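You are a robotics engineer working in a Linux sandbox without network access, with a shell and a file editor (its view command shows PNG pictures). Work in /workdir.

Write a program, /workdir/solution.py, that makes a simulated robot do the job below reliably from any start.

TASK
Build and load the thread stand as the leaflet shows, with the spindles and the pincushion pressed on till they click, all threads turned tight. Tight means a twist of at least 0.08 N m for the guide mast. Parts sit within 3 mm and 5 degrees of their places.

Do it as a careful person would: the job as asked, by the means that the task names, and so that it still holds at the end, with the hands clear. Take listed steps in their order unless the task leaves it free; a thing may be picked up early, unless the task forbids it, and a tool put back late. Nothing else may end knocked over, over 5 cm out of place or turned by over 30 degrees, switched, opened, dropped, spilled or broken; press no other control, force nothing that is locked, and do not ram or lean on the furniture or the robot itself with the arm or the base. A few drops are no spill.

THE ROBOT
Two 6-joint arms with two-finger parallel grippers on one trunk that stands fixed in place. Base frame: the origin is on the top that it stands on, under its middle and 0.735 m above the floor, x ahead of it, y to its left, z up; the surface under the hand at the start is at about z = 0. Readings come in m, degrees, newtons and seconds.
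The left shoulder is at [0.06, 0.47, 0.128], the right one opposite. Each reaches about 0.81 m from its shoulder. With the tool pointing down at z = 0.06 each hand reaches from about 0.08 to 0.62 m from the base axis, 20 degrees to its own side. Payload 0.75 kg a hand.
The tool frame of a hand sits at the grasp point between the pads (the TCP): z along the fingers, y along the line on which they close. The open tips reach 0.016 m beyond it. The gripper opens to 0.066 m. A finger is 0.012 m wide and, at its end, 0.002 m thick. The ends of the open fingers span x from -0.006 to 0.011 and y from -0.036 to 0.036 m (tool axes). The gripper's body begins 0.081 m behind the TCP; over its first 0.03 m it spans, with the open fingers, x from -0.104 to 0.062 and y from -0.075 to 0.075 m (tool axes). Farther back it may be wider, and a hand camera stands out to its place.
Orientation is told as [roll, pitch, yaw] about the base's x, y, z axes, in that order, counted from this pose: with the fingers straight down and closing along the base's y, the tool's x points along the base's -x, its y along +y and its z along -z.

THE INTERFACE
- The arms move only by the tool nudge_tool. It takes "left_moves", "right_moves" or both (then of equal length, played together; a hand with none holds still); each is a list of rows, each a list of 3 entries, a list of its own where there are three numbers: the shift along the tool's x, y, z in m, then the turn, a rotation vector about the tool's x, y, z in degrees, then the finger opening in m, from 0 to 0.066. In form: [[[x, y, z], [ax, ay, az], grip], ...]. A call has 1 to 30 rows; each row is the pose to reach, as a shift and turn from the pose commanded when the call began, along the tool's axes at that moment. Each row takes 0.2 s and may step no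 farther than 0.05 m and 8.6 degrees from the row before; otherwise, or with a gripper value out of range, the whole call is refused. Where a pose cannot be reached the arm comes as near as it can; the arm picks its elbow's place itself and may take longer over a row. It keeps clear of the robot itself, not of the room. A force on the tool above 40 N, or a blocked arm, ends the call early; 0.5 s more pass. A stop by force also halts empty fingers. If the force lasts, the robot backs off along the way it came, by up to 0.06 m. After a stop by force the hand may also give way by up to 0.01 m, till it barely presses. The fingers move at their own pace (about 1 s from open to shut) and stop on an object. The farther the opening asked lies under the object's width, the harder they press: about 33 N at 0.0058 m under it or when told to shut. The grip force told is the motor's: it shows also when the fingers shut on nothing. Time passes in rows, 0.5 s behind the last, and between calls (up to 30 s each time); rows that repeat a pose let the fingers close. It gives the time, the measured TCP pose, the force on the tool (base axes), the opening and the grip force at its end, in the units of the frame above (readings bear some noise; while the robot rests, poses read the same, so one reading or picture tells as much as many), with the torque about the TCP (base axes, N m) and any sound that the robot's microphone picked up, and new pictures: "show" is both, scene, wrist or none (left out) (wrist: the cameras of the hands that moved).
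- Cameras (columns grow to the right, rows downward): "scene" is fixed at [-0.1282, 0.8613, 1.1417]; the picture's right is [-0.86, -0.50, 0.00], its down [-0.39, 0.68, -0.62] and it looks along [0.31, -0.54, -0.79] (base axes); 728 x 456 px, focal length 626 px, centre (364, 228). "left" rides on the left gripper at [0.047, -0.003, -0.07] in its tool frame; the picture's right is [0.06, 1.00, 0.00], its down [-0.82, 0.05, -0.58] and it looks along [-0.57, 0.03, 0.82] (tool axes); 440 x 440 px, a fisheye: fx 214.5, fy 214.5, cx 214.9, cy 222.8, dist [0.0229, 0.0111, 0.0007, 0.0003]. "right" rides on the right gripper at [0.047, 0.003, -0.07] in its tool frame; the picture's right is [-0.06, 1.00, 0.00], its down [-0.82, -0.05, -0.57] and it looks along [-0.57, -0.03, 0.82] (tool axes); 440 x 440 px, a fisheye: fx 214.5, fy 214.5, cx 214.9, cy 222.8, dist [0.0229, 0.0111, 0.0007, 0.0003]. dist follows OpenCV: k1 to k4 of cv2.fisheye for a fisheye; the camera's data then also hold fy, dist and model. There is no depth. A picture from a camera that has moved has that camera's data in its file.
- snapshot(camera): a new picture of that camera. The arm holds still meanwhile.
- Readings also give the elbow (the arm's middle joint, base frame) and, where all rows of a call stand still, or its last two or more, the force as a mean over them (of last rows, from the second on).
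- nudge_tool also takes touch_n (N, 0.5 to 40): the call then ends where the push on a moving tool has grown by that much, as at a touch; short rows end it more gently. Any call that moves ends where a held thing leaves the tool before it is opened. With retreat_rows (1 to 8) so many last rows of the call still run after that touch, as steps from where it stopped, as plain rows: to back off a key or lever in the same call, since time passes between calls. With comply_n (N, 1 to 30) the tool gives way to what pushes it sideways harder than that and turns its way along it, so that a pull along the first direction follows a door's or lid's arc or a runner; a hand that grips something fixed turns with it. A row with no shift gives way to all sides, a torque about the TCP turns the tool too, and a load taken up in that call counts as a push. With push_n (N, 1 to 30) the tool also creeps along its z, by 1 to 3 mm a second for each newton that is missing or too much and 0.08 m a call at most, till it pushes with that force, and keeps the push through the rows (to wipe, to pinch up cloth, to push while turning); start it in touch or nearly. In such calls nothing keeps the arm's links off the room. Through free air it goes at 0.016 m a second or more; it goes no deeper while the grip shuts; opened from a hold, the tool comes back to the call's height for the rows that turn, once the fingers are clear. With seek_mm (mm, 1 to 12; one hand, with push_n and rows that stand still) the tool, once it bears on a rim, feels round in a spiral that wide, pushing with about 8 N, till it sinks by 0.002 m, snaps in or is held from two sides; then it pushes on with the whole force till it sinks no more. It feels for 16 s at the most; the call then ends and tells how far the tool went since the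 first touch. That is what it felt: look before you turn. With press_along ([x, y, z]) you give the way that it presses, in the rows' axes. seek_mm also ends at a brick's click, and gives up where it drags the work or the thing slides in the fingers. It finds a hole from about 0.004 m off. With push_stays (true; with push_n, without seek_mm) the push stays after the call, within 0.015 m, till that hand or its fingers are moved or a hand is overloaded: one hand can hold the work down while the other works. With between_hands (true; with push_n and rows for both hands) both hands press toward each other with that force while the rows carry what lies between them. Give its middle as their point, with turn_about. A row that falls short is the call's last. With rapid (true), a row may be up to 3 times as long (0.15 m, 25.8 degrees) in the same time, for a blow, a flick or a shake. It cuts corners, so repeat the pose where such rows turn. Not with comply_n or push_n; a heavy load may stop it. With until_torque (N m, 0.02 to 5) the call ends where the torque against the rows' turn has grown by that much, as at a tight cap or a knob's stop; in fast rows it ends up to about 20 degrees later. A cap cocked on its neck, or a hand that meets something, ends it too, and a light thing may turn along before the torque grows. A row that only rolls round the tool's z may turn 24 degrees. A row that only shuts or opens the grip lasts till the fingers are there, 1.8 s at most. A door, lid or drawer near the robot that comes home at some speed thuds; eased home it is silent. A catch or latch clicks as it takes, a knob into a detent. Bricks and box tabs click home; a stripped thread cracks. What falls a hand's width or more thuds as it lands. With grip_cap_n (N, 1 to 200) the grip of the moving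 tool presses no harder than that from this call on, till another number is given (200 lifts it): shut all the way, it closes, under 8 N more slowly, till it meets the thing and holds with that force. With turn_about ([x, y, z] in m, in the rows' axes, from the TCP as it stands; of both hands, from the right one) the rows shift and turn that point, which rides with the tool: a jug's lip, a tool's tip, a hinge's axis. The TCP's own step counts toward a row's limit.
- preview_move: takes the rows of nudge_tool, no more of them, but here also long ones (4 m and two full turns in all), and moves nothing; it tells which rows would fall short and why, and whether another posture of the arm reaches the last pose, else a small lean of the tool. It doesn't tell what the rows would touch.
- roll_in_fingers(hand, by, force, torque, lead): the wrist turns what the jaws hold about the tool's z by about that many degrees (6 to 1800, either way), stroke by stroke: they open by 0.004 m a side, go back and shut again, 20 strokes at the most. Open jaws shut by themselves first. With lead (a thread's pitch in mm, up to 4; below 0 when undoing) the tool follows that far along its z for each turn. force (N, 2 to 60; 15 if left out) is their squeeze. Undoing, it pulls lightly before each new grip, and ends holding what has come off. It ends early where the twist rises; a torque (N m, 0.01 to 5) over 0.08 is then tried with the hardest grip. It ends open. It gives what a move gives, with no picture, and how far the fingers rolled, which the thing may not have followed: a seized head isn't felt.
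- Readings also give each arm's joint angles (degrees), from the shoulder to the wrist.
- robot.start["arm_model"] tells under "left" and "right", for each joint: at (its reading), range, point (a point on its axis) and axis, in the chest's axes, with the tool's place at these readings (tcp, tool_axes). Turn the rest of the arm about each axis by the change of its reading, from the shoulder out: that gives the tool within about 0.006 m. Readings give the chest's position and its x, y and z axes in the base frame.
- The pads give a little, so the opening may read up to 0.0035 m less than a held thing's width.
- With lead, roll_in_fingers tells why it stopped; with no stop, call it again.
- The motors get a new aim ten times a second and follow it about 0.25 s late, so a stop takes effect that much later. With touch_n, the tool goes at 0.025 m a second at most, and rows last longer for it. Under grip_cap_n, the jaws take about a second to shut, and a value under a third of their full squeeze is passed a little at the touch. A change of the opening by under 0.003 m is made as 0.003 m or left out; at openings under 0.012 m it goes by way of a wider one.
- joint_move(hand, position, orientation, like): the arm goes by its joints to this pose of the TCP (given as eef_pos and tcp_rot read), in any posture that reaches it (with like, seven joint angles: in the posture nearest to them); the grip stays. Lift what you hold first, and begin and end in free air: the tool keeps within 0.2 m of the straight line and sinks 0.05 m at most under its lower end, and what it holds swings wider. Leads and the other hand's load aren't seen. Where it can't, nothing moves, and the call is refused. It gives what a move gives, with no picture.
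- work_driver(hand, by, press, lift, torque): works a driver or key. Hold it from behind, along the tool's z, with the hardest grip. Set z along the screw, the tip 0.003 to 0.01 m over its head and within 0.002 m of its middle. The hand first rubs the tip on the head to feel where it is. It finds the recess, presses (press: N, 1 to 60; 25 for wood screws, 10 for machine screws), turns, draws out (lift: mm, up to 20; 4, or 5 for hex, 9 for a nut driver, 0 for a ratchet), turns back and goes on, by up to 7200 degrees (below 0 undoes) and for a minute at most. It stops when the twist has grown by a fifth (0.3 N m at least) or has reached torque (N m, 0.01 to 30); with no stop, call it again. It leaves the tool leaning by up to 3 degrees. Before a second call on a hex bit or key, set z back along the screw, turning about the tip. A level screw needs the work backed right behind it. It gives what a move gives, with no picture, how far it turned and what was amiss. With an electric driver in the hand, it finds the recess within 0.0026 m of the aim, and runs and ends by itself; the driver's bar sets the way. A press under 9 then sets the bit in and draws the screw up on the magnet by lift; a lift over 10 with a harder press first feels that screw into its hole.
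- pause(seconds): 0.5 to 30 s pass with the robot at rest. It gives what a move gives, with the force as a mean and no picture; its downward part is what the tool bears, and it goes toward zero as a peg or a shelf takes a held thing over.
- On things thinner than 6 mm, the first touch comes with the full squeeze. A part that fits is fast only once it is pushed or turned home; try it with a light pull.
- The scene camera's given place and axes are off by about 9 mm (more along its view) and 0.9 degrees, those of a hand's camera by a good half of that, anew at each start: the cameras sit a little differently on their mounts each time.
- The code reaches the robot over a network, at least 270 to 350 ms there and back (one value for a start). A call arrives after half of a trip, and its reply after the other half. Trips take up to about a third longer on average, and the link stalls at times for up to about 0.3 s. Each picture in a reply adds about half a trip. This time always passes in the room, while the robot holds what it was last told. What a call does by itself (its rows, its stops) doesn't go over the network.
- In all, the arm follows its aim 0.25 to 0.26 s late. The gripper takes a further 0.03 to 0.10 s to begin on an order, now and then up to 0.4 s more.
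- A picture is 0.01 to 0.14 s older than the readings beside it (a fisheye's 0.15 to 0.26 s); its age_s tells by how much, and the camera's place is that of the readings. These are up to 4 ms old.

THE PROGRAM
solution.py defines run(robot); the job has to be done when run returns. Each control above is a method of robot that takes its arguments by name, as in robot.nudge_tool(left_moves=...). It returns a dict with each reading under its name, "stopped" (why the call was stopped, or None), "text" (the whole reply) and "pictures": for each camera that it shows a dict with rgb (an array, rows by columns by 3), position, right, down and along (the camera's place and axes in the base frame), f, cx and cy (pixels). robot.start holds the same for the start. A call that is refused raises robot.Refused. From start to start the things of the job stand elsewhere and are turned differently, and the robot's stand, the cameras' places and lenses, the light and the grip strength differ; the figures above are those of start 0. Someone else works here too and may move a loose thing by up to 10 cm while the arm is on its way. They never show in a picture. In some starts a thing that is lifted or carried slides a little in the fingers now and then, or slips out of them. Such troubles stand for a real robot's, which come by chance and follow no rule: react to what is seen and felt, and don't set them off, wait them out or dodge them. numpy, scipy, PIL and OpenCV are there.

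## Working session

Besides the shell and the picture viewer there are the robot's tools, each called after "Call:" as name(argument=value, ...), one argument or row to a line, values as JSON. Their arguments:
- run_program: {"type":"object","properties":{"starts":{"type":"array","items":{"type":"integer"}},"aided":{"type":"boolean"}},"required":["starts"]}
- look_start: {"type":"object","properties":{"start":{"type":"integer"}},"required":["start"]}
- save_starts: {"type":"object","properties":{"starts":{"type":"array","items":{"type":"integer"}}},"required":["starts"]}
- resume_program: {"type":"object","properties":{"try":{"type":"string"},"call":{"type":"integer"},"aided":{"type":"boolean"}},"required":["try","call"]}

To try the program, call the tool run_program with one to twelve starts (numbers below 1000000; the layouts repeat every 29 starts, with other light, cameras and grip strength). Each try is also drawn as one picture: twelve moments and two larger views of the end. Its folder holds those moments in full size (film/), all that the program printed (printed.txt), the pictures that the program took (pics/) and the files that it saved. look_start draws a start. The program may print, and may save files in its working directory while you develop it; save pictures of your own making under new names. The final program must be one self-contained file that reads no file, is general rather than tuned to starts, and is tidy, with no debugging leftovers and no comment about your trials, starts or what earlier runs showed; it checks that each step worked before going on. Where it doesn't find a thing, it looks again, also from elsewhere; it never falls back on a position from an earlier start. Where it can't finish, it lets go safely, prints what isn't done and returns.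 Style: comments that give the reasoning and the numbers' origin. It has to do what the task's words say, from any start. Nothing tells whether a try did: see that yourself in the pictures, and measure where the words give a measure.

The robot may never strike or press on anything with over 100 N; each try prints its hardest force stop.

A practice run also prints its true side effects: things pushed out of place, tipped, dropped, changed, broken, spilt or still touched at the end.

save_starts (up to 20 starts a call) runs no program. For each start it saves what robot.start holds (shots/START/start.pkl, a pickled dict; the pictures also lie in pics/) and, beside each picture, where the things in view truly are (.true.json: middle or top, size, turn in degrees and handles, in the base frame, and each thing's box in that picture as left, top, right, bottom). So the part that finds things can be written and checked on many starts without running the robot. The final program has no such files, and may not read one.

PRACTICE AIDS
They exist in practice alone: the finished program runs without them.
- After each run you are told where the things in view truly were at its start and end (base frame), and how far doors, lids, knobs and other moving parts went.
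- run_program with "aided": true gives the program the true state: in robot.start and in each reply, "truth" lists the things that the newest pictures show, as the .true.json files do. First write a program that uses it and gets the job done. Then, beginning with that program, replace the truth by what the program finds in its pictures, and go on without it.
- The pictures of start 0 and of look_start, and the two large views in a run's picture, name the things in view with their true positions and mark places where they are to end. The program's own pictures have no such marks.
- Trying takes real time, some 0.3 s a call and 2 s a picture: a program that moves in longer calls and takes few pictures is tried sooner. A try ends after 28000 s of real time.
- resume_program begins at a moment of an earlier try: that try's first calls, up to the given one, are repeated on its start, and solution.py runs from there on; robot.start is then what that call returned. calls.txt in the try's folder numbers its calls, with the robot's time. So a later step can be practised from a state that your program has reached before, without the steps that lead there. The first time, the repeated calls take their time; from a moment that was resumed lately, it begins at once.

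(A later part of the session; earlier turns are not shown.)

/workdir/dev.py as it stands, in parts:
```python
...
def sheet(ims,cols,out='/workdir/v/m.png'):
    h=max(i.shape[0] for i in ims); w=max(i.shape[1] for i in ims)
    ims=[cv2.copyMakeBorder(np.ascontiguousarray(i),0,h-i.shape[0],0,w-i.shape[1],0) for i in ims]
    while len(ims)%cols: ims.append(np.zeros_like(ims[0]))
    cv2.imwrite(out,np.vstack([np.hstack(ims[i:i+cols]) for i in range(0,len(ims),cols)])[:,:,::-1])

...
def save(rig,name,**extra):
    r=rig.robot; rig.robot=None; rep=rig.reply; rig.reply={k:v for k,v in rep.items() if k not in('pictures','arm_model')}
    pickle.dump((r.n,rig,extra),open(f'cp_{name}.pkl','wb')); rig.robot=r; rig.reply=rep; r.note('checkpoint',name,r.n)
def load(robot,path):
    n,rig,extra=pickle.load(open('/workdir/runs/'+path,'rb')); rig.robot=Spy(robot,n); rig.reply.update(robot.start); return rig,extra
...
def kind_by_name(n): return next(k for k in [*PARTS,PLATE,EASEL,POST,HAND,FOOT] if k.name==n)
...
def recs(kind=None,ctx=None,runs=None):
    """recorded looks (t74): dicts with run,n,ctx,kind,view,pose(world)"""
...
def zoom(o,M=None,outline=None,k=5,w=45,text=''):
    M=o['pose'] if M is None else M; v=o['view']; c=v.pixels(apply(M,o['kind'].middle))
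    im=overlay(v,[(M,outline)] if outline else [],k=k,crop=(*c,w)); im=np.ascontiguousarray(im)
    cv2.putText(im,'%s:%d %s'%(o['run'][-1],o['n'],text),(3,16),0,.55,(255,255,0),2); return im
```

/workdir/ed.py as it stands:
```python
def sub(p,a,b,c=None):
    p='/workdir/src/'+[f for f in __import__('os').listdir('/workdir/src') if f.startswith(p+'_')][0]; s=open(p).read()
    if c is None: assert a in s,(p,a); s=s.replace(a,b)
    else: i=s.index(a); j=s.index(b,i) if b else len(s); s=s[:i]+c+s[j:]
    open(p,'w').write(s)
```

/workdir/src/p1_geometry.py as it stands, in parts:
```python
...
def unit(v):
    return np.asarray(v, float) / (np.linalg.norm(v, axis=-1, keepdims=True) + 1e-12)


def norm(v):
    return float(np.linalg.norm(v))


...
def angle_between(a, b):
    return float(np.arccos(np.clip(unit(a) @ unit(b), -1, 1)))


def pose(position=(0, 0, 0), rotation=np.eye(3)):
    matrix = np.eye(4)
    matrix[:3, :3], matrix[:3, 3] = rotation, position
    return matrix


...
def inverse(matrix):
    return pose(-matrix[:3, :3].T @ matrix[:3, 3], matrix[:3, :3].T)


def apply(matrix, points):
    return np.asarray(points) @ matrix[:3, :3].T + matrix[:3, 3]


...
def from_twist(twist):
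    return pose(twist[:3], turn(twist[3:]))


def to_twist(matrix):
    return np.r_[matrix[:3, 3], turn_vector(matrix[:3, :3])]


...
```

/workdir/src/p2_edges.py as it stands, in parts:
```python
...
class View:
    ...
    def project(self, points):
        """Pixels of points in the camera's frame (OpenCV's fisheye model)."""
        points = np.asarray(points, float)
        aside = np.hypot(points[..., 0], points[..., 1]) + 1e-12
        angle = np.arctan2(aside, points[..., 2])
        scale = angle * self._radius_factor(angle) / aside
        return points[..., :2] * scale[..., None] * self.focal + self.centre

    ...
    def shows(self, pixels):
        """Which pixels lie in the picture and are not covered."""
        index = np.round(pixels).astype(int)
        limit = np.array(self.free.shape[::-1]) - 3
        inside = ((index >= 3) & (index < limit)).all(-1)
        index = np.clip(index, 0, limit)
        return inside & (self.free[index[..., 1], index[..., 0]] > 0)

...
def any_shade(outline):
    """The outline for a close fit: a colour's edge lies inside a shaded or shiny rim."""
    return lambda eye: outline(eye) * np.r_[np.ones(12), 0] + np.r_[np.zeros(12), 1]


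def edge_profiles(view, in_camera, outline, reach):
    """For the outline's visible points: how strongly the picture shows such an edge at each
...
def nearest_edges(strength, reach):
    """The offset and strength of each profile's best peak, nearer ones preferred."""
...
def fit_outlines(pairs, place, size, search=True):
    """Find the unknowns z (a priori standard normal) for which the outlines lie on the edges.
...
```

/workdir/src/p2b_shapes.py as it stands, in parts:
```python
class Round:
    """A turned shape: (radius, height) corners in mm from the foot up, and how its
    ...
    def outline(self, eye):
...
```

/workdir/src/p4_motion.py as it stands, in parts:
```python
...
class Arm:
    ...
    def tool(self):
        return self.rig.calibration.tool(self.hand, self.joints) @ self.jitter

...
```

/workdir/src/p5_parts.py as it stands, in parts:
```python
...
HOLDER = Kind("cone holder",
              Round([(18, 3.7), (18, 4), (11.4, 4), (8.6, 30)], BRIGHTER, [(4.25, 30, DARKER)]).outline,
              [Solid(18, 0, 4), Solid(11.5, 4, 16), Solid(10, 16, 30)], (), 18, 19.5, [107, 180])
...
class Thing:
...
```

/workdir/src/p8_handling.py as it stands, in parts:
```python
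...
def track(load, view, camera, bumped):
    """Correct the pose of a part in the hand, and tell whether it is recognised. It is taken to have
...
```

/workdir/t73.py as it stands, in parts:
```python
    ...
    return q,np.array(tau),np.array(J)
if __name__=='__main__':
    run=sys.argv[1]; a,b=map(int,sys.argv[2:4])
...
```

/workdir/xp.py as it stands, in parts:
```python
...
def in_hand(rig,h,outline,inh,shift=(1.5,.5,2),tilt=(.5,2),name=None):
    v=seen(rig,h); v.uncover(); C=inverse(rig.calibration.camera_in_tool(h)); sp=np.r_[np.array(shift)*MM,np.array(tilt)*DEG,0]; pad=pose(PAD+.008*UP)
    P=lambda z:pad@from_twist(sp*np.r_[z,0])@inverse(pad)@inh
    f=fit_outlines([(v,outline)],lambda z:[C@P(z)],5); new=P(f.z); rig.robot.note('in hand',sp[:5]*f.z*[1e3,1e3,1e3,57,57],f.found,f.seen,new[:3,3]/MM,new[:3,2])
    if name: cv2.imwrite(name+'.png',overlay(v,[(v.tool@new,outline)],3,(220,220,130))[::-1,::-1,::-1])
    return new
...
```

View /workdir/v/m.png

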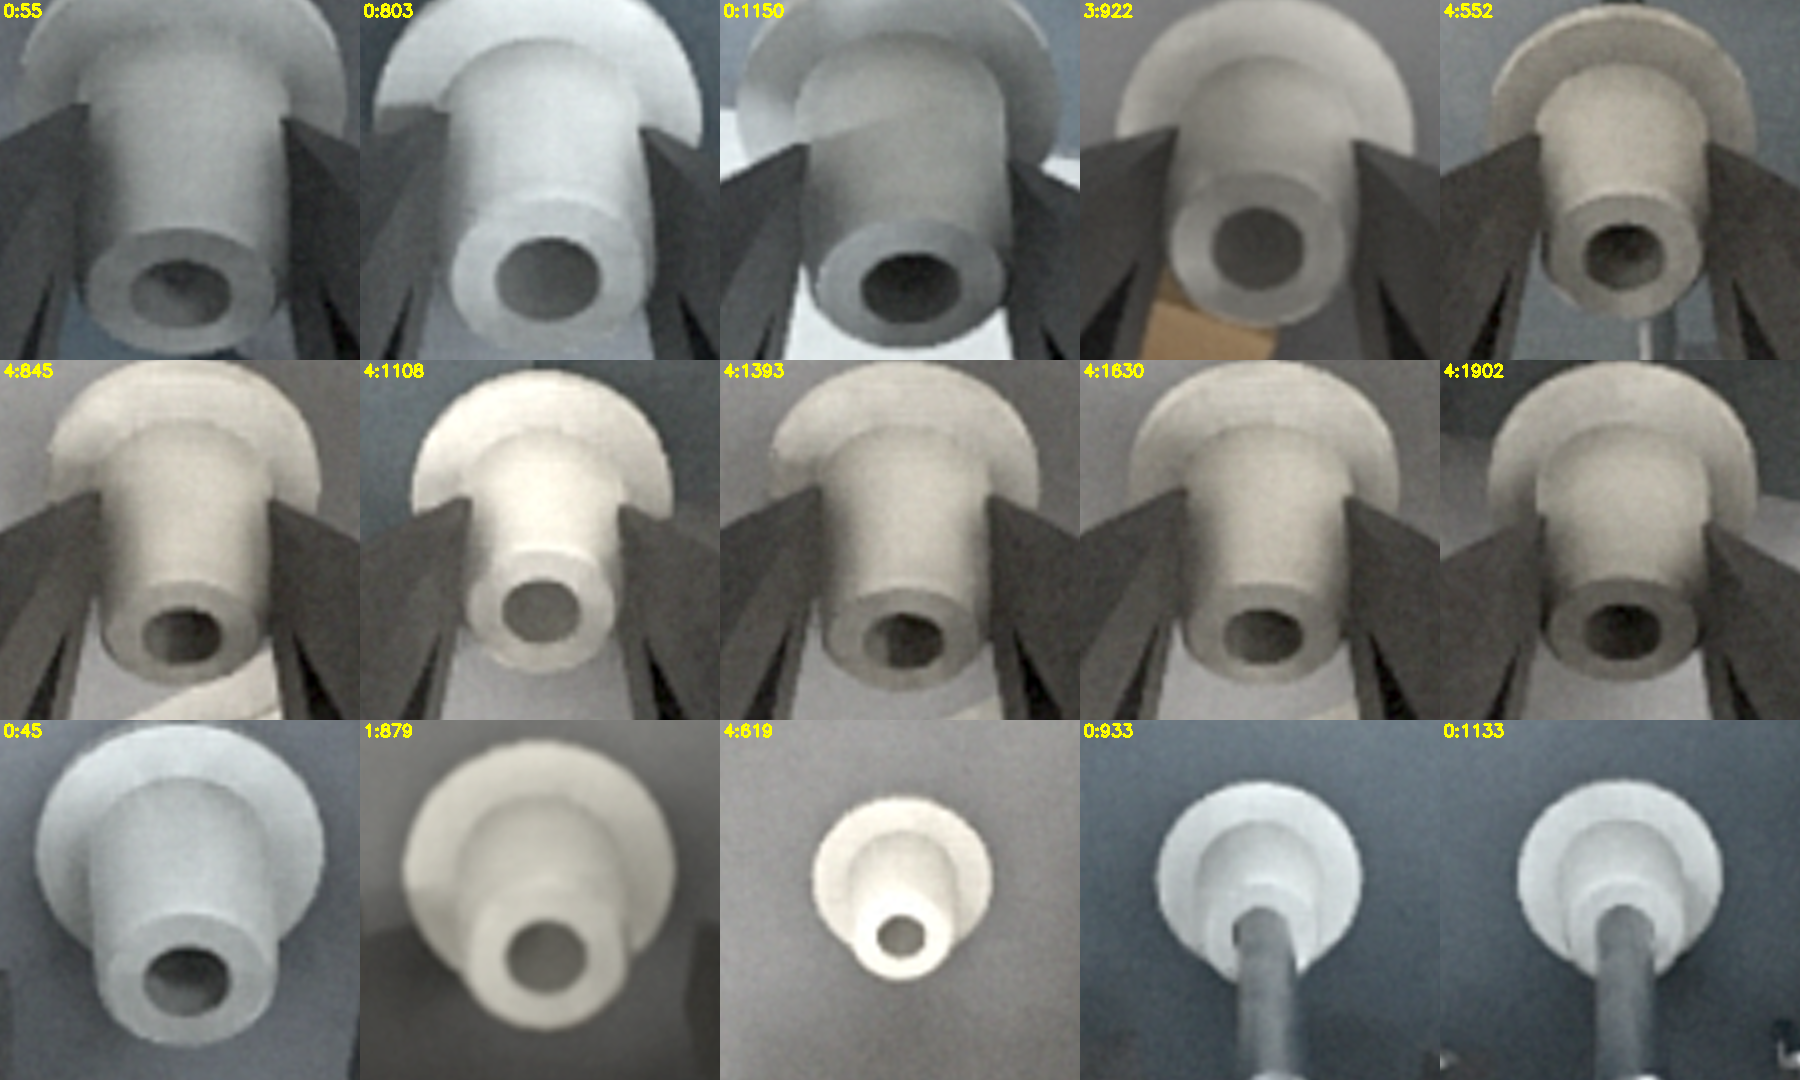

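```bash
cd /workdir && cat > t76.py <<'E'
"""bundle adjustment of turned shapes. spec(theta)-> list of (profile, look, rings)"""
from dev import *
A=ANY_SHADE
def outline_of(spec):
    parts=[Round(p,l,r,spacing=1.5) for p,l,r in spec]
    return lambda eye: np.vstack([q.outline(eye) for q in parts])
def nodes(spec): return np.array([c[:2] for p,l,r in spec for c in list(p)+list(r)],float)
def blend(spec,pts):
    """weights of nodes for each point"""
    rz=np.c_[np.hypot(pts[:,0],pts[:,1]),pts[:,2]]/MM; N=nodes(spec); W=np.zeros((len(pts),len(N))); best=np.full(len(pts),9.); i0=0
    for p,l,r in spec:
        segs=[(i0+i,i0+i+1) for i in range(len(p)-1)]+[(i0+len(p)+i,)*2 for i in range(len(r))]
        for a,b in segs:
            d=N[b]-N[a]; t=np.clip((rz-N[a])@d/(d@d+1e-9),0,1); e=np.linalg.norm(rz-N[a]-t[:,None]*d,axis=1); m=e<best-1e-6
            W[m]=0; W[m,a]+=1-t[m]; W[m,b]+=t[m]; best[m]=e[m]
        i0+=len(p)+len(r)
    return W
def param(o,k=1):
    v,M=o['view'],o['p0']
    if o['ctx']=='track':
        pad=v.tool@pose(PAD); sp=k*np.array([2.5*MM,.4*MM,4*MM,.4*DEG,3*DEG,0]); return sp,lambda z:pad@from_twist(sp*z)@inverse(pad)@M
    sp=k*np.array([3*MM,3*MM,.8*MM,.4*DEG,.4*DEG,0]); return sp,lambda z:M@from_twist(sp*z)
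def bundle(obs,make,theta,names,sd,iters=6,show=True,shade=False):
    theta=np.array(theta,float); t0=theta.copy(); sd=np.array(sd,float)
    for o in obs: o.setdefault('p0',o['pose'].copy())
    for it in range(iters):
        spec=make(*theta); ol=outline_of(spec); dN=np.array([nodes(make(*(theta+e)))-nodes(spec) for e in np.eye(len(theta))])
        H=np.diag(1/sd**2); g=(t0-theta)/sd**2; merits=[]
        for o in obs:
            v=o['view']; C=inverse(v.camera); sp,f=param(o); oo=any_shade(ol) if shade or o['ctx']=='track' else ol
            z0=o.get('z',np.zeros(6)); fit=fit_outlines([(v,oo)],lambda z:[C@f(z)],6); z=fit.z; M=f(z); o['fit']=M; o['merit']=fit.found[0]/(fit.seen[0]+3); merits.append(o['merit'])
            E=oo(inverse(C@M)[:3,3]); E=E[v.shows(v.project(apply(C@M,E[:,:3])))]
            if len(E)<10: continue
            reach=3 if it<iters-2 else 2
            st,J=edge_profiles(v,C@M,oo,reach); d,h=nearest_edges(st,reach); w=np.clip(h/EDGE_FLOOR-1,0,2)/2/(1+(d/(.45*reach))**2)**2/.7**2*.3
            tw=np.array([to_twist(inverse(M)@f(z+1e-3*e)) for e in np.eye(6)]).T/1e-3; Jp=J@tw
            W=blend(spec,E[:,:3]); rad=unit(E[:,:3]*[1,1,0]); Js=MM*np.array([(W@n[:,0])*(J[:,:3]*rad).sum(1)+(W@n[:,1])*J[:,2] for n in dN]).T
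            P=Jp.T@(Jp*w[:,None])+np.eye(6); B=Js.T@(Jp*w[:,None]); bp=Jp.T@(w*d)-z
            H+=Js.T@(Js*w[:,None])-B@np.linalg.solve(P,B.T); g+=Js.T@(w*d)-B@np.linalg.solve(P,bp)
        theta+=np.linalg.solve(H,g)
        if show and (it in(0,iters-2,iters-1)): print(' '.join('%s=%.2f'%x for x in zip(names.split(),theta)),'merit %.2f/%.2f'%(np.mean(merits),np.percentile(merits,10)),flush=True)
    print('sd',np.sqrt(np.diag(np.linalg.inv(H))))
    return theta
def upright(O): return [o for o in O if o['ctx']=='track' or angle_between(o['pose'][:3,2],UP)<.01]
def firsts(O):
    seen=set(); out=[]
    for o in O:
        if o['ctx']!='track' or (o['run'],o['pick']) not in seen: out.append(o)
        if o['ctx']=='track': seen.add((o['run'],o['pick']))
    return out
if __name__=='__main__':
    O=firsts(upright(recs('holder',('sight','track'))))
    make=lambda rf,hf,rn,rt,H,rb:[([(rf,0),(rf,hf),(rn,hf),(rt,H)],BRIGHTER,[(rb,H,DARKER),(rt,H,A)])]
    for c in('sight','track'):
        obs=[o for o in O if o['ctx']==c][::2 if c=='sight' else 1]; print(c,len(obs))
        th=bundle(obs,make,[18,3.5,11.4,8.6,30,4.25],'rf hf rn rt H rb',[.5,1,1,1,.5,1])
        if c=='track':
            D=np.array([to_twist(pose(-PAD)@inverse(o['view'].tool)@o['fit']@inverse(o['in_hand'])@pose(PAD))*[1e3,1e3,1e3,57,57,57] for o in obs]); print(D.mean(0),D.std(0))
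E
time python3 t76.py
```

```text
sight 46
rf=18.41 hf=1.54 rn=12.15 rt=8.85 H=27.85 rb=4.41 merit 0.86/0.76
rf=18.46 hf=1.27 rn=11.59 rt=8.96 H=27.51 rb=4.42 merit 0.88/0.83
rf=18.46 hf=1.28 rn=11.62 rt=8.96 H=27.52 rb=4.42 merit 0.88/0.83
sd [0.05 0.25 0.12 0.03 0.14 0.03]
track 41
rf=17.91 hf=3.06 rn=11.85 rt=8.41 H=29.56 rb=4.39 merit 0.81/0.76
rf=17.95 hf=3.43 rn=12.89 rt=8.28 H=29.77 rb=4.40 merit 0.85/0.82
rf=17.95 hf=3.51 rn=12.96 rt=8.26 H=29.80 rb=4.40 merit 0.85/0.81
sd [0.09 0.26 0.17 0.05 0.18 0.03]
[-0.34  0.1  -0.67  0.    0.42  0.  ] [0.65 0.09 1.03 0.27 0.58 0.  ]
real	0m19.327s
user	0m18.876s
sys	0m0.165s
```

```bash
cd /workdir && cat > t77.py <<'E'
from t76 import *
neg=lambda l:tuple(-np.array(l))
for name,col in THREADS.items():
    O=firsts(upright(recs(name+' cone',('sight','track'))))
    make=lambda rf,hf,rb,rt,ht,ru,hu,H,ri:[([(rb,hf),(rt,ht),(ru,hu)],col.look,[(rf,0,BRIGHTER)]),([(ru,hu),(ru,H)],neg(col.look),[(ri,H,DARKER)])]
    for c in('sight','track'):
        obs=[o for o in O if o['ctx']==c][:40]; print(name,c,len(obs))
        th=bundle(obs,make,[25,4,21.8,18,57,8.8,62,66,6.5],'rf hf rb rt ht ru hu H ri',[.3,2,1,1,3,1,3,3,1],iters=7)
        if c=='track':
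            D=np.array([to_twist(pose(-PAD)@inverse(o['view'].tool)@o['fit']@inverse(o['in_hand'])@pose(PAD))*[1e3,1e3,1e3,57,57,57] for o in obs]); print(D.mean(0),D.std(0))
E
time python3 t77.py
```

```text
blue sight 9
rf=25.31 hf=4.25 rb=22.08 rt=18.11 ht=58.73 ru=10.10 hu=64.03 H=67.47 ri=6.96 merit 0.61/0.54
rf=25.27 hf=4.48 rb=22.04 rt=17.91 ht=60.12 ru=10.06 hu=63.46 H=69.28 ri=7.37 merit 0.88/0.78
rf=25.27 hf=4.47 rb=22.04 rt=17.92 ht=60.05 ru=10.06 hu=63.46 H=69.29 ri=7.37 merit 0.88/0.79
sd [0.13 0.79 0.11 0.11 0.58 0.07 0.62 0.54 0.06]
blue track 5
rf=25.14 hf=4.98 rb=22.03 rt=18.31 ht=57.97 ru=9.02 hu=62.71 H=66.82 ri=6.70 merit 0.62/0.55
rf=24.79 hf=6.77 rb=21.99 rt=18.44 ht=59.30 ru=9.80 hu=62.90 H=67.14 ri=7.59 merit 0.68/0.63
rf=24.78 hf=6.80 rb=21.95 rt=18.41 ht=59.39 ru=9.92 hu=63.19 H=67.36 ri=7.64 merit 0.70/0.67
sd [0.21 0.42 0.2  0.2  0.62 0.14 0.71 0.71 0.12]
[-1.14 -0.1  -1.04 -0.01 -0.3  -0.  ] [1.08 0.09 1.78 0.24 2.22 0.  ]
beige sight 13
rf=25.25 hf=6.74 rb=22.23 rt=18.22 ht=59.36 ru=9.42 hu=64.10 H=67.91 ri=6.83 merit 0.58/0.48
rf=25.04 hf=8.23 rb=22.22 rt=17.79 ht=62.09 ru=9.74 hu=65.04 H=70.55 ri=7.33 merit 0.87/0.74
rf=25.04 hf=8.23 rb=22.21 rt=17.79 ht=62.07 ru=9.74 hu=65.04 H=70.56 ri=7.33 merit 0.87/0.73
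sd [0.08 0.54 0.08 0.09 0.29 0.06 0.33 0.25 0.04]
beige track 4
rf=25.13 hf=4.82 rb=21.92 rt=18.08 ht=58.61 ru=9.07 hu=63.66 H=67.38 ri=6.85 merit 0.61/0.56
rf=24.92 hf=5.85 rb=21.72 rt=17.73 ht=61.38 ru=9.44 hu=65.60 H=69.59 ri=7.29 merit 0.76/0.70
rf=24.93 hf=5.82 rb=21.72 rt=17.74 ht=61.34 ru=9.45 hu=65.53 H=69.54 ri=7.29 merit 0.76/0.70
sd [0.22 0.39 0.2  0.21 0.63 0.13 0.68 0.69 0.11]
[-0.62  0.05 -2.53 -0.02 -0.25 -0.  ] [1.19 0.09 0.64 0.3  0.53 0.  ]
pink sight 17
rf=25.25 hf=4.71 rb=22.17 rt=18.25 ht=58.79 ru=9.95 hu=65.25 H=67.82 ri=6.95 merit 0.62/0.53
rf=25.13 hf=5.19 rb=22.11 rt=17.92 ht=60.84 ru=9.92 hu=64.19 H=69.71 ri=7.36 merit 0.89/0.81
rf=25.14 hf=5.17 rb=22.11 rt=17.93 ht=60.80 ru=9.92 hu=64.18 H=69.70 ri=7.36 merit 0.89/0.81
sd [0.09 0.55 0.07 0.08 0.36 0.05 0.4  0.35 0.04]
pink track 6
rf=25.12 hf=5.46 rb=22.01 rt=18.07 ht=59.47 ru=8.89 hu=64.17 H=68.42 ri=6.57 merit 0.59/0.54
rf=24.86 hf=7.18 rb=21.79 rt=17.68 ht=62.03 ru=9.59 hu=67.61 H=70.26 ri=7.33 merit 0.79/0.76
rf=24.86 hf=7.15 rb=21.79 rt=17.69 ht=61.96 ru=9.62 hu=67.47 H=70.18 ri=7.35 merit 0.79/0.74
sd [0.2  0.46 0.18 0.2  0.65 0.13 0.94 0.73 0.11]
[-0.41  0.04 -2.24 -0.02  0.32  0.  ] [0.92 0.12 0.95 0.29 0.3  0.  ]
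real	0m19.549s
user	0m19.109s
sys	0m0.169s
```

```bash
cd /workdir && cat > t78.py <<'E'
from t76 import *
neg=lambda l:tuple(-np.array(l))
for name,col in THREADS.items():
    ol=any_shade(outline_of([([(22,5),(17.9,61),(9.8,64.5)],col.look,[(25,.5,BRIGHTER)]),([(9.8,64.5),(9.8,69.7)],neg(col.look),[(7.35,69.7,DARKER)])]))
    for o in firsts(recs(name+' cone',('track',))):
        o['p0']=o['pose']; v=o['view']; sp,f=param(o); fit=fit_outlines([(v,ol)],lambda z:[inverse(v.camera)@f(z)],6); M=inverse(v.tool)@f(fit.z)
        print(name,o['run'][-1],o['n'],'w %.1f'%(v.width/MM),'pad',apply(inverse(M),PAD)/MM,'before',apply(inverse(o['in_hand']),PAD)[2]/MM,'lean %.0f'%(angle_between(M[:3,2],-UP)/DEG),'%.2f'%(fit.found[0]/fit.seen[0]))
O=recs('bobbin')
print([(c,sum(o['ctx']==c for o in O)) for c in('sight','track','seated')])
Z=[o for o in O if o['ctx']=='seated']; T=[o for o in O if o['ctx']=='track']
sheet([zoom(o,outline=o['kind'].outline,k=5,w=36) for o in Z[:6]+Z[-4:]+T[::len(T)//5][:5]],5)
E
python3 t78.py
```

```text
blue 0 1217 w 34.3 pad [ 0.79 -0.41 47.36] before 48.02152447875948 lean 40 0.90
blue 1 1146 w 37.2 pad [ 0.29 -0.31 46.24] before 46.58410487542213 lean 32 0.88
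blue 3 1161 w 36.7 pad [-0.56  0.2  45.09] before 47.51639739074295 lean 0 0.84
blue 3 1197 w 36.4 pad [-0.15  0.81 45.32] before 47.90661484417737 lean 10 0.80
blue 7 1011 w 34.8 pad [-0.26 -0.01 44.49] before 46.957409619492445 lean 11 0.76
blue 8 1110 w 34.9 pad [-0.98 -0.25 44.22] before 47.74819126433857 lean 31 0.65
beige 0 1270 w 37.1 pad [-0.47 -0.31 44.33] before 47.337538676677184 lean 10 0.84
beige 0 1306 w 37.1 pad [-0.33  0.23 45.03] before 47.235275497719584 lean 10 0.78
beige 1 1197 w 35.2 pad [-0.57 -1.78 45.07] before 47.465468185825664 lean 31 0.64
beige 3 1268 w 34.6 pad [-0.83  1.07 44.33] before 46.05887378538095 lean 21 0.76
pink 0 1431 w 34.7 pad [-2.08  1.23 43.03] before 46.40467270498985 lean 10 0.74
pink 0 1470 w 36.7 pad [ 0.59  0.09 45.38] before 47.13208785095864 lean 0 0.83
pink 1 1278 w 36.4 pad [ 0.12  0.05 46.48] before 47.90823139650376 lean 40 0.82
pink 1 1314 w 36.8 pad [-1.81  1.83 41.83] before 45.70458662524462 lean 9 0.74
pink 3 1399 w 36.7 pad [-1.17 -0.25 44.38] before 47.51931801551198 lean 0 0.93
pink 3 1433 w 34.9 pad [-0.53  1.84 42.03] before 44.724004787314975 lean 10 0.83
[('sight', 50), ('track', 126), ('seated', 38)]
```

View /workdir/v/m.png

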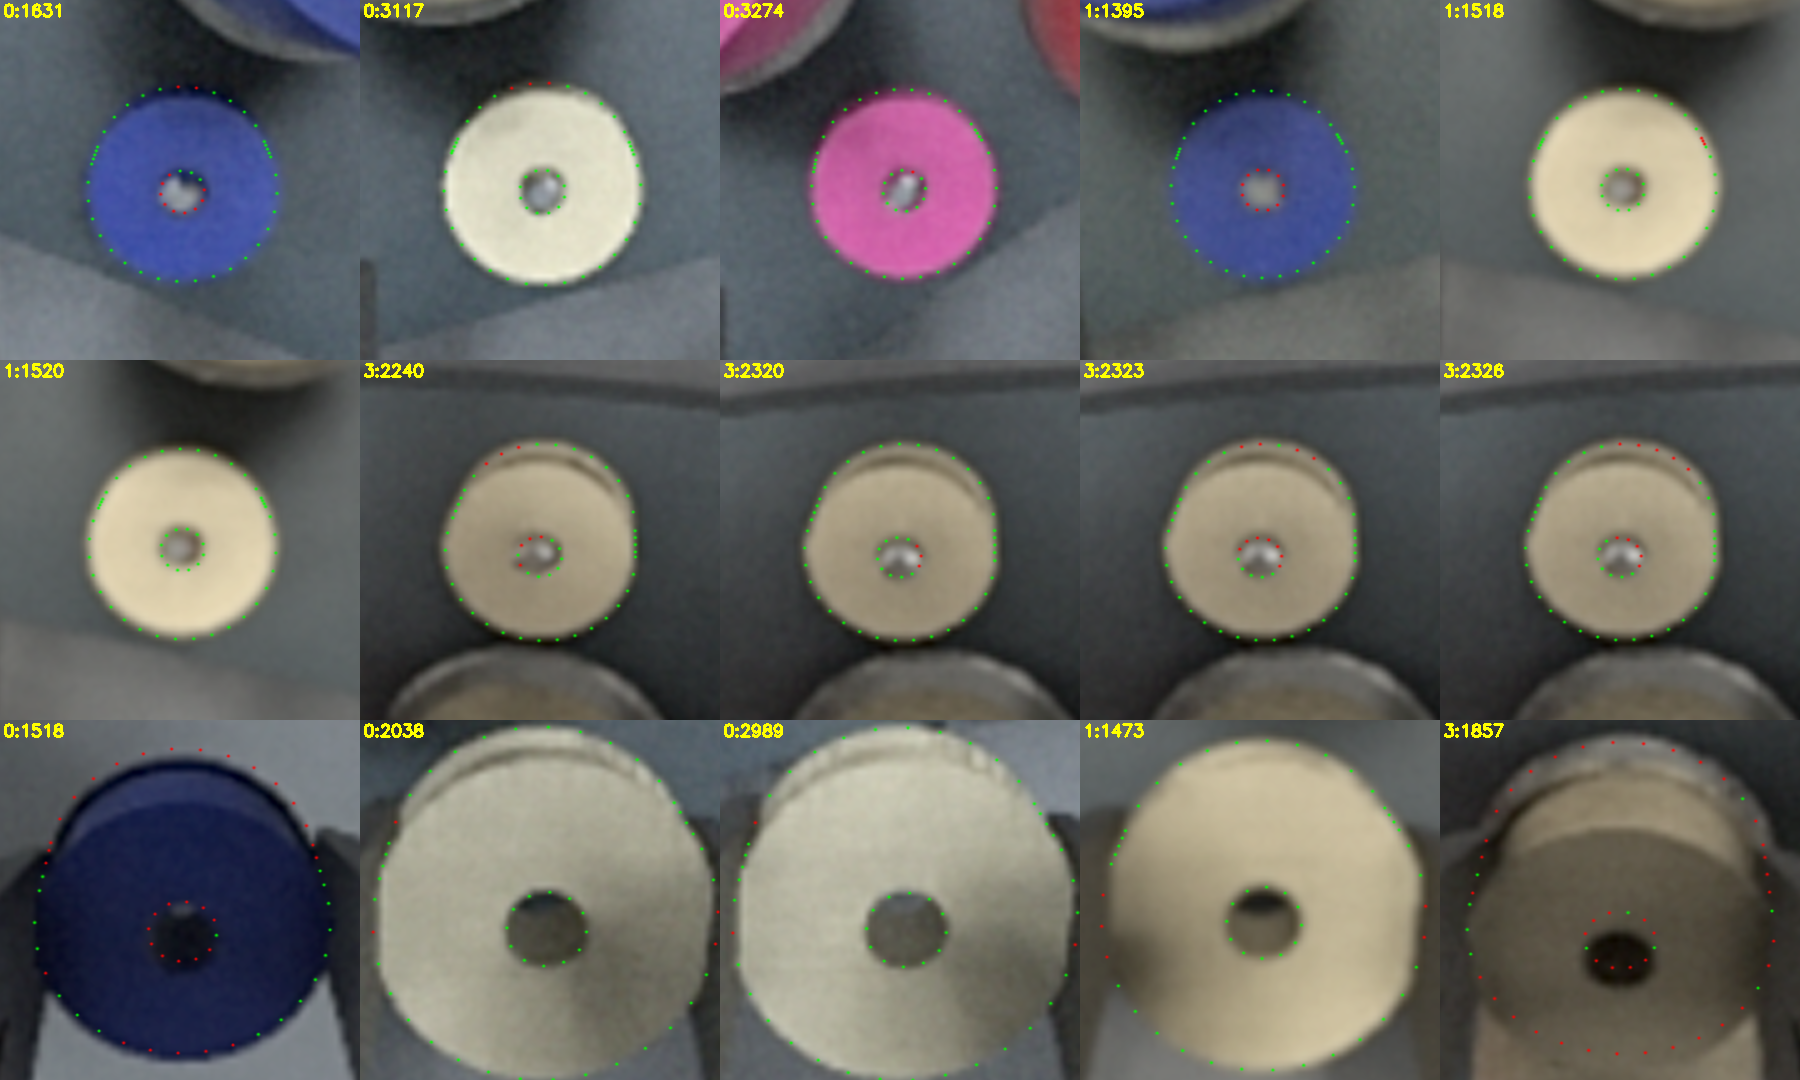

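```bash
cd /workdir && grep -h "# seated" runs/030_start[0137]/trace.txt | cut -c4- | sort | awk 'NR%2==0' | head -32; cat > t79.py <<'E'
from t76 import *
for name,col in THREADS.items():
    O=firsts(upright(recs(name+' bobbin',('sight','track'))))
    make=lambda r,r0,H,ri:[([(r0,0),(r,H)],col.look,[(ri,H,DARKER)])]
    for c in('sight','track'):
        obs=[o for o in O if o['ctx']==c][:40]; print(name,c,len(obs))
        th=bundle(obs,make,[12.6,12.6,11,2.9],'r r0 H ri',[.3,.3,1,.5],iters=4)
        if c=='track':
            D=np.array([to_twist(pose(-PAD)@inverse(o['view'].tool)@o['fit']@inverse(o['in_hand'])@pose(PAD))*[1e3,1e3,1e3,57,57,57] for o in obs]); print(D.mean(0),D.std(0))
E
python3 t79.py | awk 'NR%1==0' | grep -v "^sd" | uniq | cut -c1-100 | awk '/^r=/{l=$0;next}{if(l)print l;l="";print}END{if(l)print l}'
```

```text
 seated beige bobbin [-0.    0.47  4.5 ] 0.90
 seated beige bobbin [-0.03 -0.3   4.81] 0.90
 seated beige bobbin [-0.06  0.63  4.23] 0.84
 seated beige bobbin [-0.16  0.26  4.3 ] 0.82
 seated beige bobbin [-0.31  0.78  4.05] 0.86
 seated beige bobbin [-0.39  0.09  4.69] 0.83
 seated beige bobbin [-0.58 -0.03  4.16] 0.82
 seated beige bobbin [-0.59  0.47  5.85] 0.78
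 seated beige bobbin [-0.63 -0.47  4.34] 0.87
 seated beige bobbin [-0.64 -0.11  4.46] 0.83
 seated beige bobbin [-0.67  0.64  4.32] 0.85
 seated beige bobbin [-0.71 -0.1   4.78] 0.81
 seated beige bobbin [-0.81  0.16  4.53] 0.75
 seated beige bobbin [-0.87  0.03  4.53] 0.81
 seated beige bobbin [-1.14 -0.1   4.44] 0.73
 seated beige bobbin [-1.22  0.25  4.52] 0.75
 seated beige bobbin [0.08 0.37 4.2 ] 0.90
 seated beige cone [-1.34 -0.4   1.75] 0.64
 seated blue bobbin [ 0.46 -0.1   1.39] 0.62
 seated blue bobbin [-0.24  0.44  0.5 ] 0.63
 seated blue cone [ 0.66 -0.44 -0.95] 0.63
 seated cone holder [ 0.26 -0.76  1.58] 0.67
 seated cone holder [-0.28  0.72  1.5 ] 0.73
 seated cone holder [-0.37  0.42  1.08] 0.68
 seated cone holder [-1.05  0.39  2.67] 0.68
 seated cone holder [0.06 0.31 2.84] 0.65
 seated cone holder [0.34 0.03 2.72] 0.61
 seated guide bar [-0.04 -0.7   0.44] 0.78
 seated pink cone [-0.65 -0.36  0.71] 0.73
 seated pink cone [0.79 0.17 1.48] 0.64
blue sight 12
r=12.51 r0=12.32 H=11.15 ri=2.75 merit 0.93/0.88
blue track 5
r=12.60 r0=12.48 H=11.03 ri=3.06 merit 0.90/0.87
[-0.2  -0.08 -0.13 -0.01  0.42 -0.  ] [0.51 0.11 0.32 0.05 0.75 0.  ]
beige sight 33
r=12.93 r0=12.81 H=11.23 ri=2.96 merit 0.94/0.89
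beige track 15
r=12.58 r0=12.00 H=10.09 ri=2.91 merit 0.84/0.80
[-1.3  -0.   -0.5  -0.02 -1.11  0.  ] [1.47 0.04 1.4  0.04 2.17 0.  ]
pink sight 5
r=12.61 r0=12.55 H=11.04 ri=2.85 merit 0.96/0.96
pink track 2
r=12.53 r0=12.54 H=11.25 ri=3.01 merit 0.87/0.86
[-0.58  0.01  0.05 -0.01 -0.47  0.  ] [1.03 0.1  0.04 0.03 0.03 0.  ]
```

```bash
cd /workdir && cat > t80.py <<'E'
"""replay the in-hand tracking with the present model; predicted offsets at the pecks"""
from dev import *
import dev
name=sys.argv[1]; rows=[]
for f in sorted(glob.glob('v/rec_*.pkl')):
    R=pickle.load(open(f,'rb')); load=None; fresh=False; line=''
    for e in R:
        if e[0] in('sight','seated','reach_for') and len(e)>=7: plate=e[5]
        if e[0]=='pick':
            if line: print(line)
            fresh=name in e[2]; load=None; line=''
        if e[0]=='track' and name in e[2]:
            v=e[5]; v.rgb=cv2.imdecode(v.rgb,1); v.free=cv2.imdecode(v.free,0)
            if fresh: load=Thing(kind_by_name(e[2]),None); load.in_hand,load.doubt=e[3].copy(),e[4].copy(); fresh=False; first=e[3]; pick=e[1]
            ok=track(load,v,e[6],e[7]); tool=v.tool
        if e[0]=='peck' and name in e[2]:
            old=e[-2]; d=tool[:3,:3]@(load.in_hand-old)[:3,3]; off=plate[:3,:3]@np.r_[e[4],0]*MM
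            ax=unit(np.cross(tool[:3,1],-UP)); ay=np.cross(UP,ax); sunk=float(e[5].split()[1])
            new=np.array([(off+d)@ax,(off+d)@ay])/MM; was=np.array([off@ax,off@ay])/MM
            if not line: line='%s:%d lean%.0f %s'%(f[-5],pick,angle_between(tool[:3,2],-UP)/DEG,(to_twist(pose(-PAD)@load.in_hand@inverse(first)@pose(PAD))*[1e3,1e3,1e3,57,57,57])[[0,2,4]].round(1))
            line+=' (%.1f,%.1f)%s'%(*new,'OK' if sunk>3 else '%.0f'%(sunk-d[2]/MM)); rows.append((*was,*new,sunk,sunk-d[2]/MM))
    if line: print(line)
rows=np.array(rows); ok=rows[:,4]>3; np.save('v/rows.npy',rows)
print('ok',ok.sum(),rows[ok,:4].mean(0),rows[ok,:4].std(0),'fail',(~ok).sum(),rows[~ok].mean(0),rows[~ok].std(0))
E
python3 - <<'E'
from ed import *
sub('p5','''              Round([(18, 3.7), (18, 4), (11.4, 4), (8.6, 30)], BRIGHTER, [(4.25, 30, DARKER)]).outline,''',
'''              Round([(18, 0), (18, 3.5), (11.8, 3.5), (8.3, 29.8)], BRIGHTER,
                    [(4.4, 29.8, DARKER), (8.3, 29.8, ANY_SHADE)], spacing=2).outline,''')
E
python3 t80.py holder
```

```text
0:605 lean0 [-0.2 -0.8  0.1] (-1.3,1.1)-1 (-0.3,0.4)1 (-2.3,0.6)-2 (0.6,-1.2)OK
0:715 lean1 [-0.3  3.9  0.2] (-0.6,0.1)3 (-0.5,1.0)-0
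0:799 lean1 [0.1 0.2 0.4] (-1.5,-0.2)-1 (-0.5,1.4)-2 (-2.5,0.9)-1
0:885 lean1 [-0.   0.1  0.2] (-1.3,0.2)-1 (-0.9,0.8)OK
0:987 lean1 [0.1 0.1 0.4] (-1.5,-0.2)-1 (-2.2,0.4)-0 (-3.3,-0.0)-2 (0.6,-0.5)OK (-2.6,0.3)-1 (-0.8,-1.5)-0 (-0.8,1.5)-1 (-3.4,-1.5)-2 (0.9,-0.7)OK
0:1145 lean10 [-0.1 -0.5  0.6] (0.9,0.2)OK
1:890 lean1 [-0.9 -1.5 -0.1] (-1.3,0.4)-1 (-0.2,0.8)OK
1:963 lean1 [-0.6 -1.8 -0.3] (-0.9,0.4)-1 (-1.0,0.3)OK (-1.7,0.2)0 (-0.1,0.5)OK
1:1061 lean30 [-0.6 -0.  -0.2] (0.7,-0.0)-1 (0.8,-1.2)OK
3:889 lean0 [ 0.2 -0.7  0.4] (-0.7,-0.4)-0 (0.3,-0.3)1
3:967 lean1 [-0.2  0.5  0.8] (-0.9,-0.7)-0 (0.4,-1.6)OK
3:1041 lean2 [ 0.3 -0.4  0.2] (0.0,-0.2)OK
3:1092 lean9 [0.2 0.1 0.7] (-0.2,1.0)OK
4:491 lean2 [-0.5 -0.4  0.5] (-1.2,-0.4)-1 (-1.1,-1.1)-0 (-1.6,0.3)-1 (-2.0,-1.5)-0 (-0.2,-0.0)-0 (-3.0,-0.5)-0 (-0.9,-1.7)-1 (-0.5,1.2)-0
4:630 lean12 [-0.3 -0.5  0.9] (-3.0,-0.0)-0 (-3.7,-1.1)-0
4:703 lean11 [-0.7 -0.8  0.9] (-3.1,-0.4)-1 (-3.4,-1.1)-1
4:777 lean12 [-0.4 -1.   0.8] (-3.8,0.8)4
4:845 lean11 [-0.4 -0.8  0.5] (-2.7,0.1)-1 (-3.4,-0.7)-1 (-3.1,-0.0)-1 (-4.5,0.6)-1 (-3.6,-1.9)-1 (-3.3,0.6)-0 (-4.3,-0.3)-0
4:965 lean11 [-0.5 -1.1  0.6] (-3.0,0.3)-1
4:1029 lean12 [-0.4 -0.7  0.9] (-2.8,0.0)-1 (-3.1,-2.3)OK
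4:1104 lean2 [-0.7  3.1  0.9] (-1.8,-0.5)-2 (-2.6,-0.8)-2 (-1.0,0.1)-1 (-3.1,-0.1)-1 (-0.7,-1.3)-0 (-2.6,1.2)-1 (-2.5,-0.3)-1 (0.4,-0.4)OK
4:1237 lean12 [ 0.5 -0.4  0.4] (-2.5,0.3)-1 (-2.9,-0.0)-1
4:1308 lean11 [-0.4 -0.9  0.8] (-2.4,-0.1)-1 (-3.4,-0.8)-1 (-1.9,0.2)-1 (-3.7,0.5)-1
4:1393 lean12 [-0.8 -1.2  0.7] (-3.1,-0.3)-1 (-4.1,-0.3)-1 (-3.0,-0.4)-1 (-4.2,0.4)-1 (-4.5,-1.1)-0
4:1491 lean12 [-0.7 -1.1  0.9] (-3.2,-0.6)-1
4:1556 lean11 [-0.5 -0.6  0.9] (-1.8,-0.4)-0
4:1615 lean12 [-0.4 -1.1  1. ] (-3.0,0.3)-1
4:1697 lean12 [-0.7 -0.7  1. ] (-2.7,-0.0)-1 (-3.3,-0.5)-1 (-2.9,2.1)-1 (-3.8,1.1)-1
4:1784 lean11 [0.4 1.8 0.6] (-3.0,-0.3)-1
4:1844 lean13 [-0.1  2.2  0.5] (-3.1,0.2)-1
4:1898 lean12 [-0.5 -0.9  1. ] (-2.3,0.4)-1
7:597 lean1 [-0.2 -1.   0.3] (-0.8,-0.5)0 (0.1,-0.5)OK
7:664 lean12 [-0.9 -2.3  0.9] (-2.0,0.2)-0 (-2.2,-1.4)0 (-2.3,0.5)-0 (-3.0,-1.0)-0 (-1.1,-1.1)0 (-2.6,1.2)-0 (-2.9,-2.0)-0
7:801 lean0 [-0.4 -0.6  0.4] (-0.3,-0.8)1
7:869 lean0 [-0.1 -1.2 -0.3] (-0.6,-0.6)OK
7:939 lean9 [-0.3 -1.6  0.5] (-0.1,0.3)OK
8:668 lean1 [-0.7  0.9  1.6] (0.1,-1.2)OK
8:733 lean0 [-0.1 -2.3 -0.5] (-0.7,-0.0)-2 (-1.4,-0.2)-2 (0.1,0.2)-1 (-1.8,0.9)-2 (-0.2,-0.8)2 (-1.0,2.0)-2 (-2.2,-0.8)-2 (1.1,-0.6)OK
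8:864 lean12 [-1.2 -0.5  1.2] (0.5,-0.5)OK
8:940 lean10 [-0.2 -0.8  1. ] (-0.6,-0.0)OK
ok 21 [ 0.63 -0.26 -0.01 -0.36] [0.78 0.8  0.9  0.82] fail 89 [-0.4   0.13 -2.16 -0.09 -1.35 -0.66] [0.74 0.82 1.22 0.82 1.12 0.91]
```

```bash
cd /workdir && python3 t80.py cushion | cut -c1-400;  python3 t80.py bobbin | cut -c1-300; python3 - <<'E'
from dev import *
O=recs('cushion',('track',)); print(len(O))
seen={}
for o in O: seen.setdefault((o['run'],o['pick']),[]).append(o)
L=[v[min(2,len(v)-1)] for v in seen.values()][:10]
sheet([zoom(o,outline=any_shade(CUSHION.outline),k=4,w=45,text='%.0f'%(angle_between(o['in_hand'][:3,2],-UP)/DEG)) for o in L],5)
E
```

```text
0:339 lean10 [ 1.6 -0.9 -0.2] (0.4,-0.6)-0 (0.3,-0.1)OK
1:427 lean0 [ 0.3 -1.4 -0. ] (-0.8,-0.8)2 (-0.1,-0.1)OK
3:265 lean30 [-0.4  0.7  0. ] (0.9,0.9)3 (1.9,-0.4)-4 (-0.9,0.3)0 (0.8,0.8)2 (0.5,0.4)-2 (-0.1,0.5)0 (1.2,1.4)-2 (0.8,2.2)0 (-0.4,-1.5)0 (2.7,-0.0)-3 (-1.8,0.9)0 (1.6,-1.7)0 (1.3,1.4)-1 (-0.5,-0.4)0 (2.7,-1.0)-0 (-0.2,2.0)0 (-0.9,-2.1)0 (1.0,1.4)1 (-1.0,0.4)0 (1.7,-2.6)0 (0.3,-0.7)1 (0.3,-0.6)0 (0.9,0.8)2 (0.1,-1.3)1 (0.9,1.0)OK
4:268 lean20 [ 0.2 -0.3 -0.6] (-0.8,-0.5)-0 (-1.1,-0.5)OK
7:284 lean19 [ 0.6  0.6 -0.2] (1.2,-0.3)OK
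8:323 lean20 [0.2 0.4 0.1] (2.0,-0.3)-0 (0.7,0.7)-0 (0.2,-0.2)-0 (0.5,-0.2)-1 (0.6,0.3)-1 (-0.6,1.4)OK
ok 6 [0.09 0.22 0.09 0.22] [0.8 0.7 0.8 0.7] fail 32 [ 0.48 -0.01  0.48 -0.01 -0.03 -0.03] [1.07 1.13 1.07 1.13 1.4  1.4 ]
0:1548 lean10 [ 0.2  0.1 -0.1] (-0.2,-0.1)-1 (0.7,0.3)OK (-1.1,0.3)-2 (0.5,-0.1)OK
0:1672 lean9 [ 0.5 -0.3 -0.3] (0.1,0.1)-37 (0.6,-0.1)-14 (-1.2,-0.8)-3 (1.0,-0.4)-3 (-0.8,0.8)-2 (-1.3,-1.3)-2 (1.6,0.7)-1 (-0.9,0.6)-2 (0.7,-1.0)-2 (-0.1,1.5)-3 (-1.1,-0.7)-2 (1.3,-0.6)-3 (-1.6,1.3)-1 (-0.7,-0.9)-3 (1.2,1.7)-3 (-1.2,-0.7)-2 (1.4,-0.6)-3 (-0.0,2.2)-3 (-0.7,-2.9)-2 (2.7,0.2)-1 (-0.2,
0:3164 lean10 [0.1 4.5 0.4] (-0.5,-0.0)-0 (0.3,0.7)-0 (-0.6,0.0)-1 (0.8,-0.8)OK
1:1362 lean10 [-0.5 -0.9 -0.2] (0.2,0.0)OK
1:1438 lean10 [-0.2  0.1  0.1] (-0.0,0.4)-1 (-0.0,0.4)OK (-0.9,0.4)-2 (0.8,-0.6)OK
3:1522 lean10 [-0.  -0.1 -0.2] (0.3,0.5)OK
3:1601 lean10 [-0.3 -0.8 -0.1] (-0.6,0.4)-0 (0.4,0.7)OK
3:1678 lean11 [-0.4 -1.6  0.5] (0.8,-0.3)OK
3:1739 lean9 [-0.9 -1.2  0.3] (0.1,0.6)0 (-0.2,-0.2)-1 (1.0,0.9)0 (-1.2,1.0)-2 (1.3,-0.4)OK
3:1857 lean10 [-1.3 -1.   0.1] (0.9,0.5)OK
3:1918 lean10 [-1.4 -1.4  0.2] (1.0,0.8)OK (0.2,0.1)-1 (1.9,-0.1)OK
3:2003 lean7 [-2.   1.4 -3.1] (0.3,-0.0)1 (-0.6,-0.4)OK
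3:2081 lean10 [-0.8 -1.6  0.6] (1.5,0.4)OK
3:2142 lean10 [-0.3 -1.4  0.2] (0.5,-0.0)OK
3:2200 lean10 [-0.3 -0.8  0.4] (0.0,-0.2)OK
3:2260 lean10 [ 0.1 -1.8  0.5] (-0.4,0.7)-0 (0.1,0.4)-0 (1.2,0.6)OK
ok 19 [0.7  0.01 0.7  0.01] [0.58 0.56 0.58 0.56] fail 50 [ 0.22  0.18  0.22  0.18 -5.95 -5.95] [2.03 1.82 2.03 1.82 9.23 9.23]
57
```

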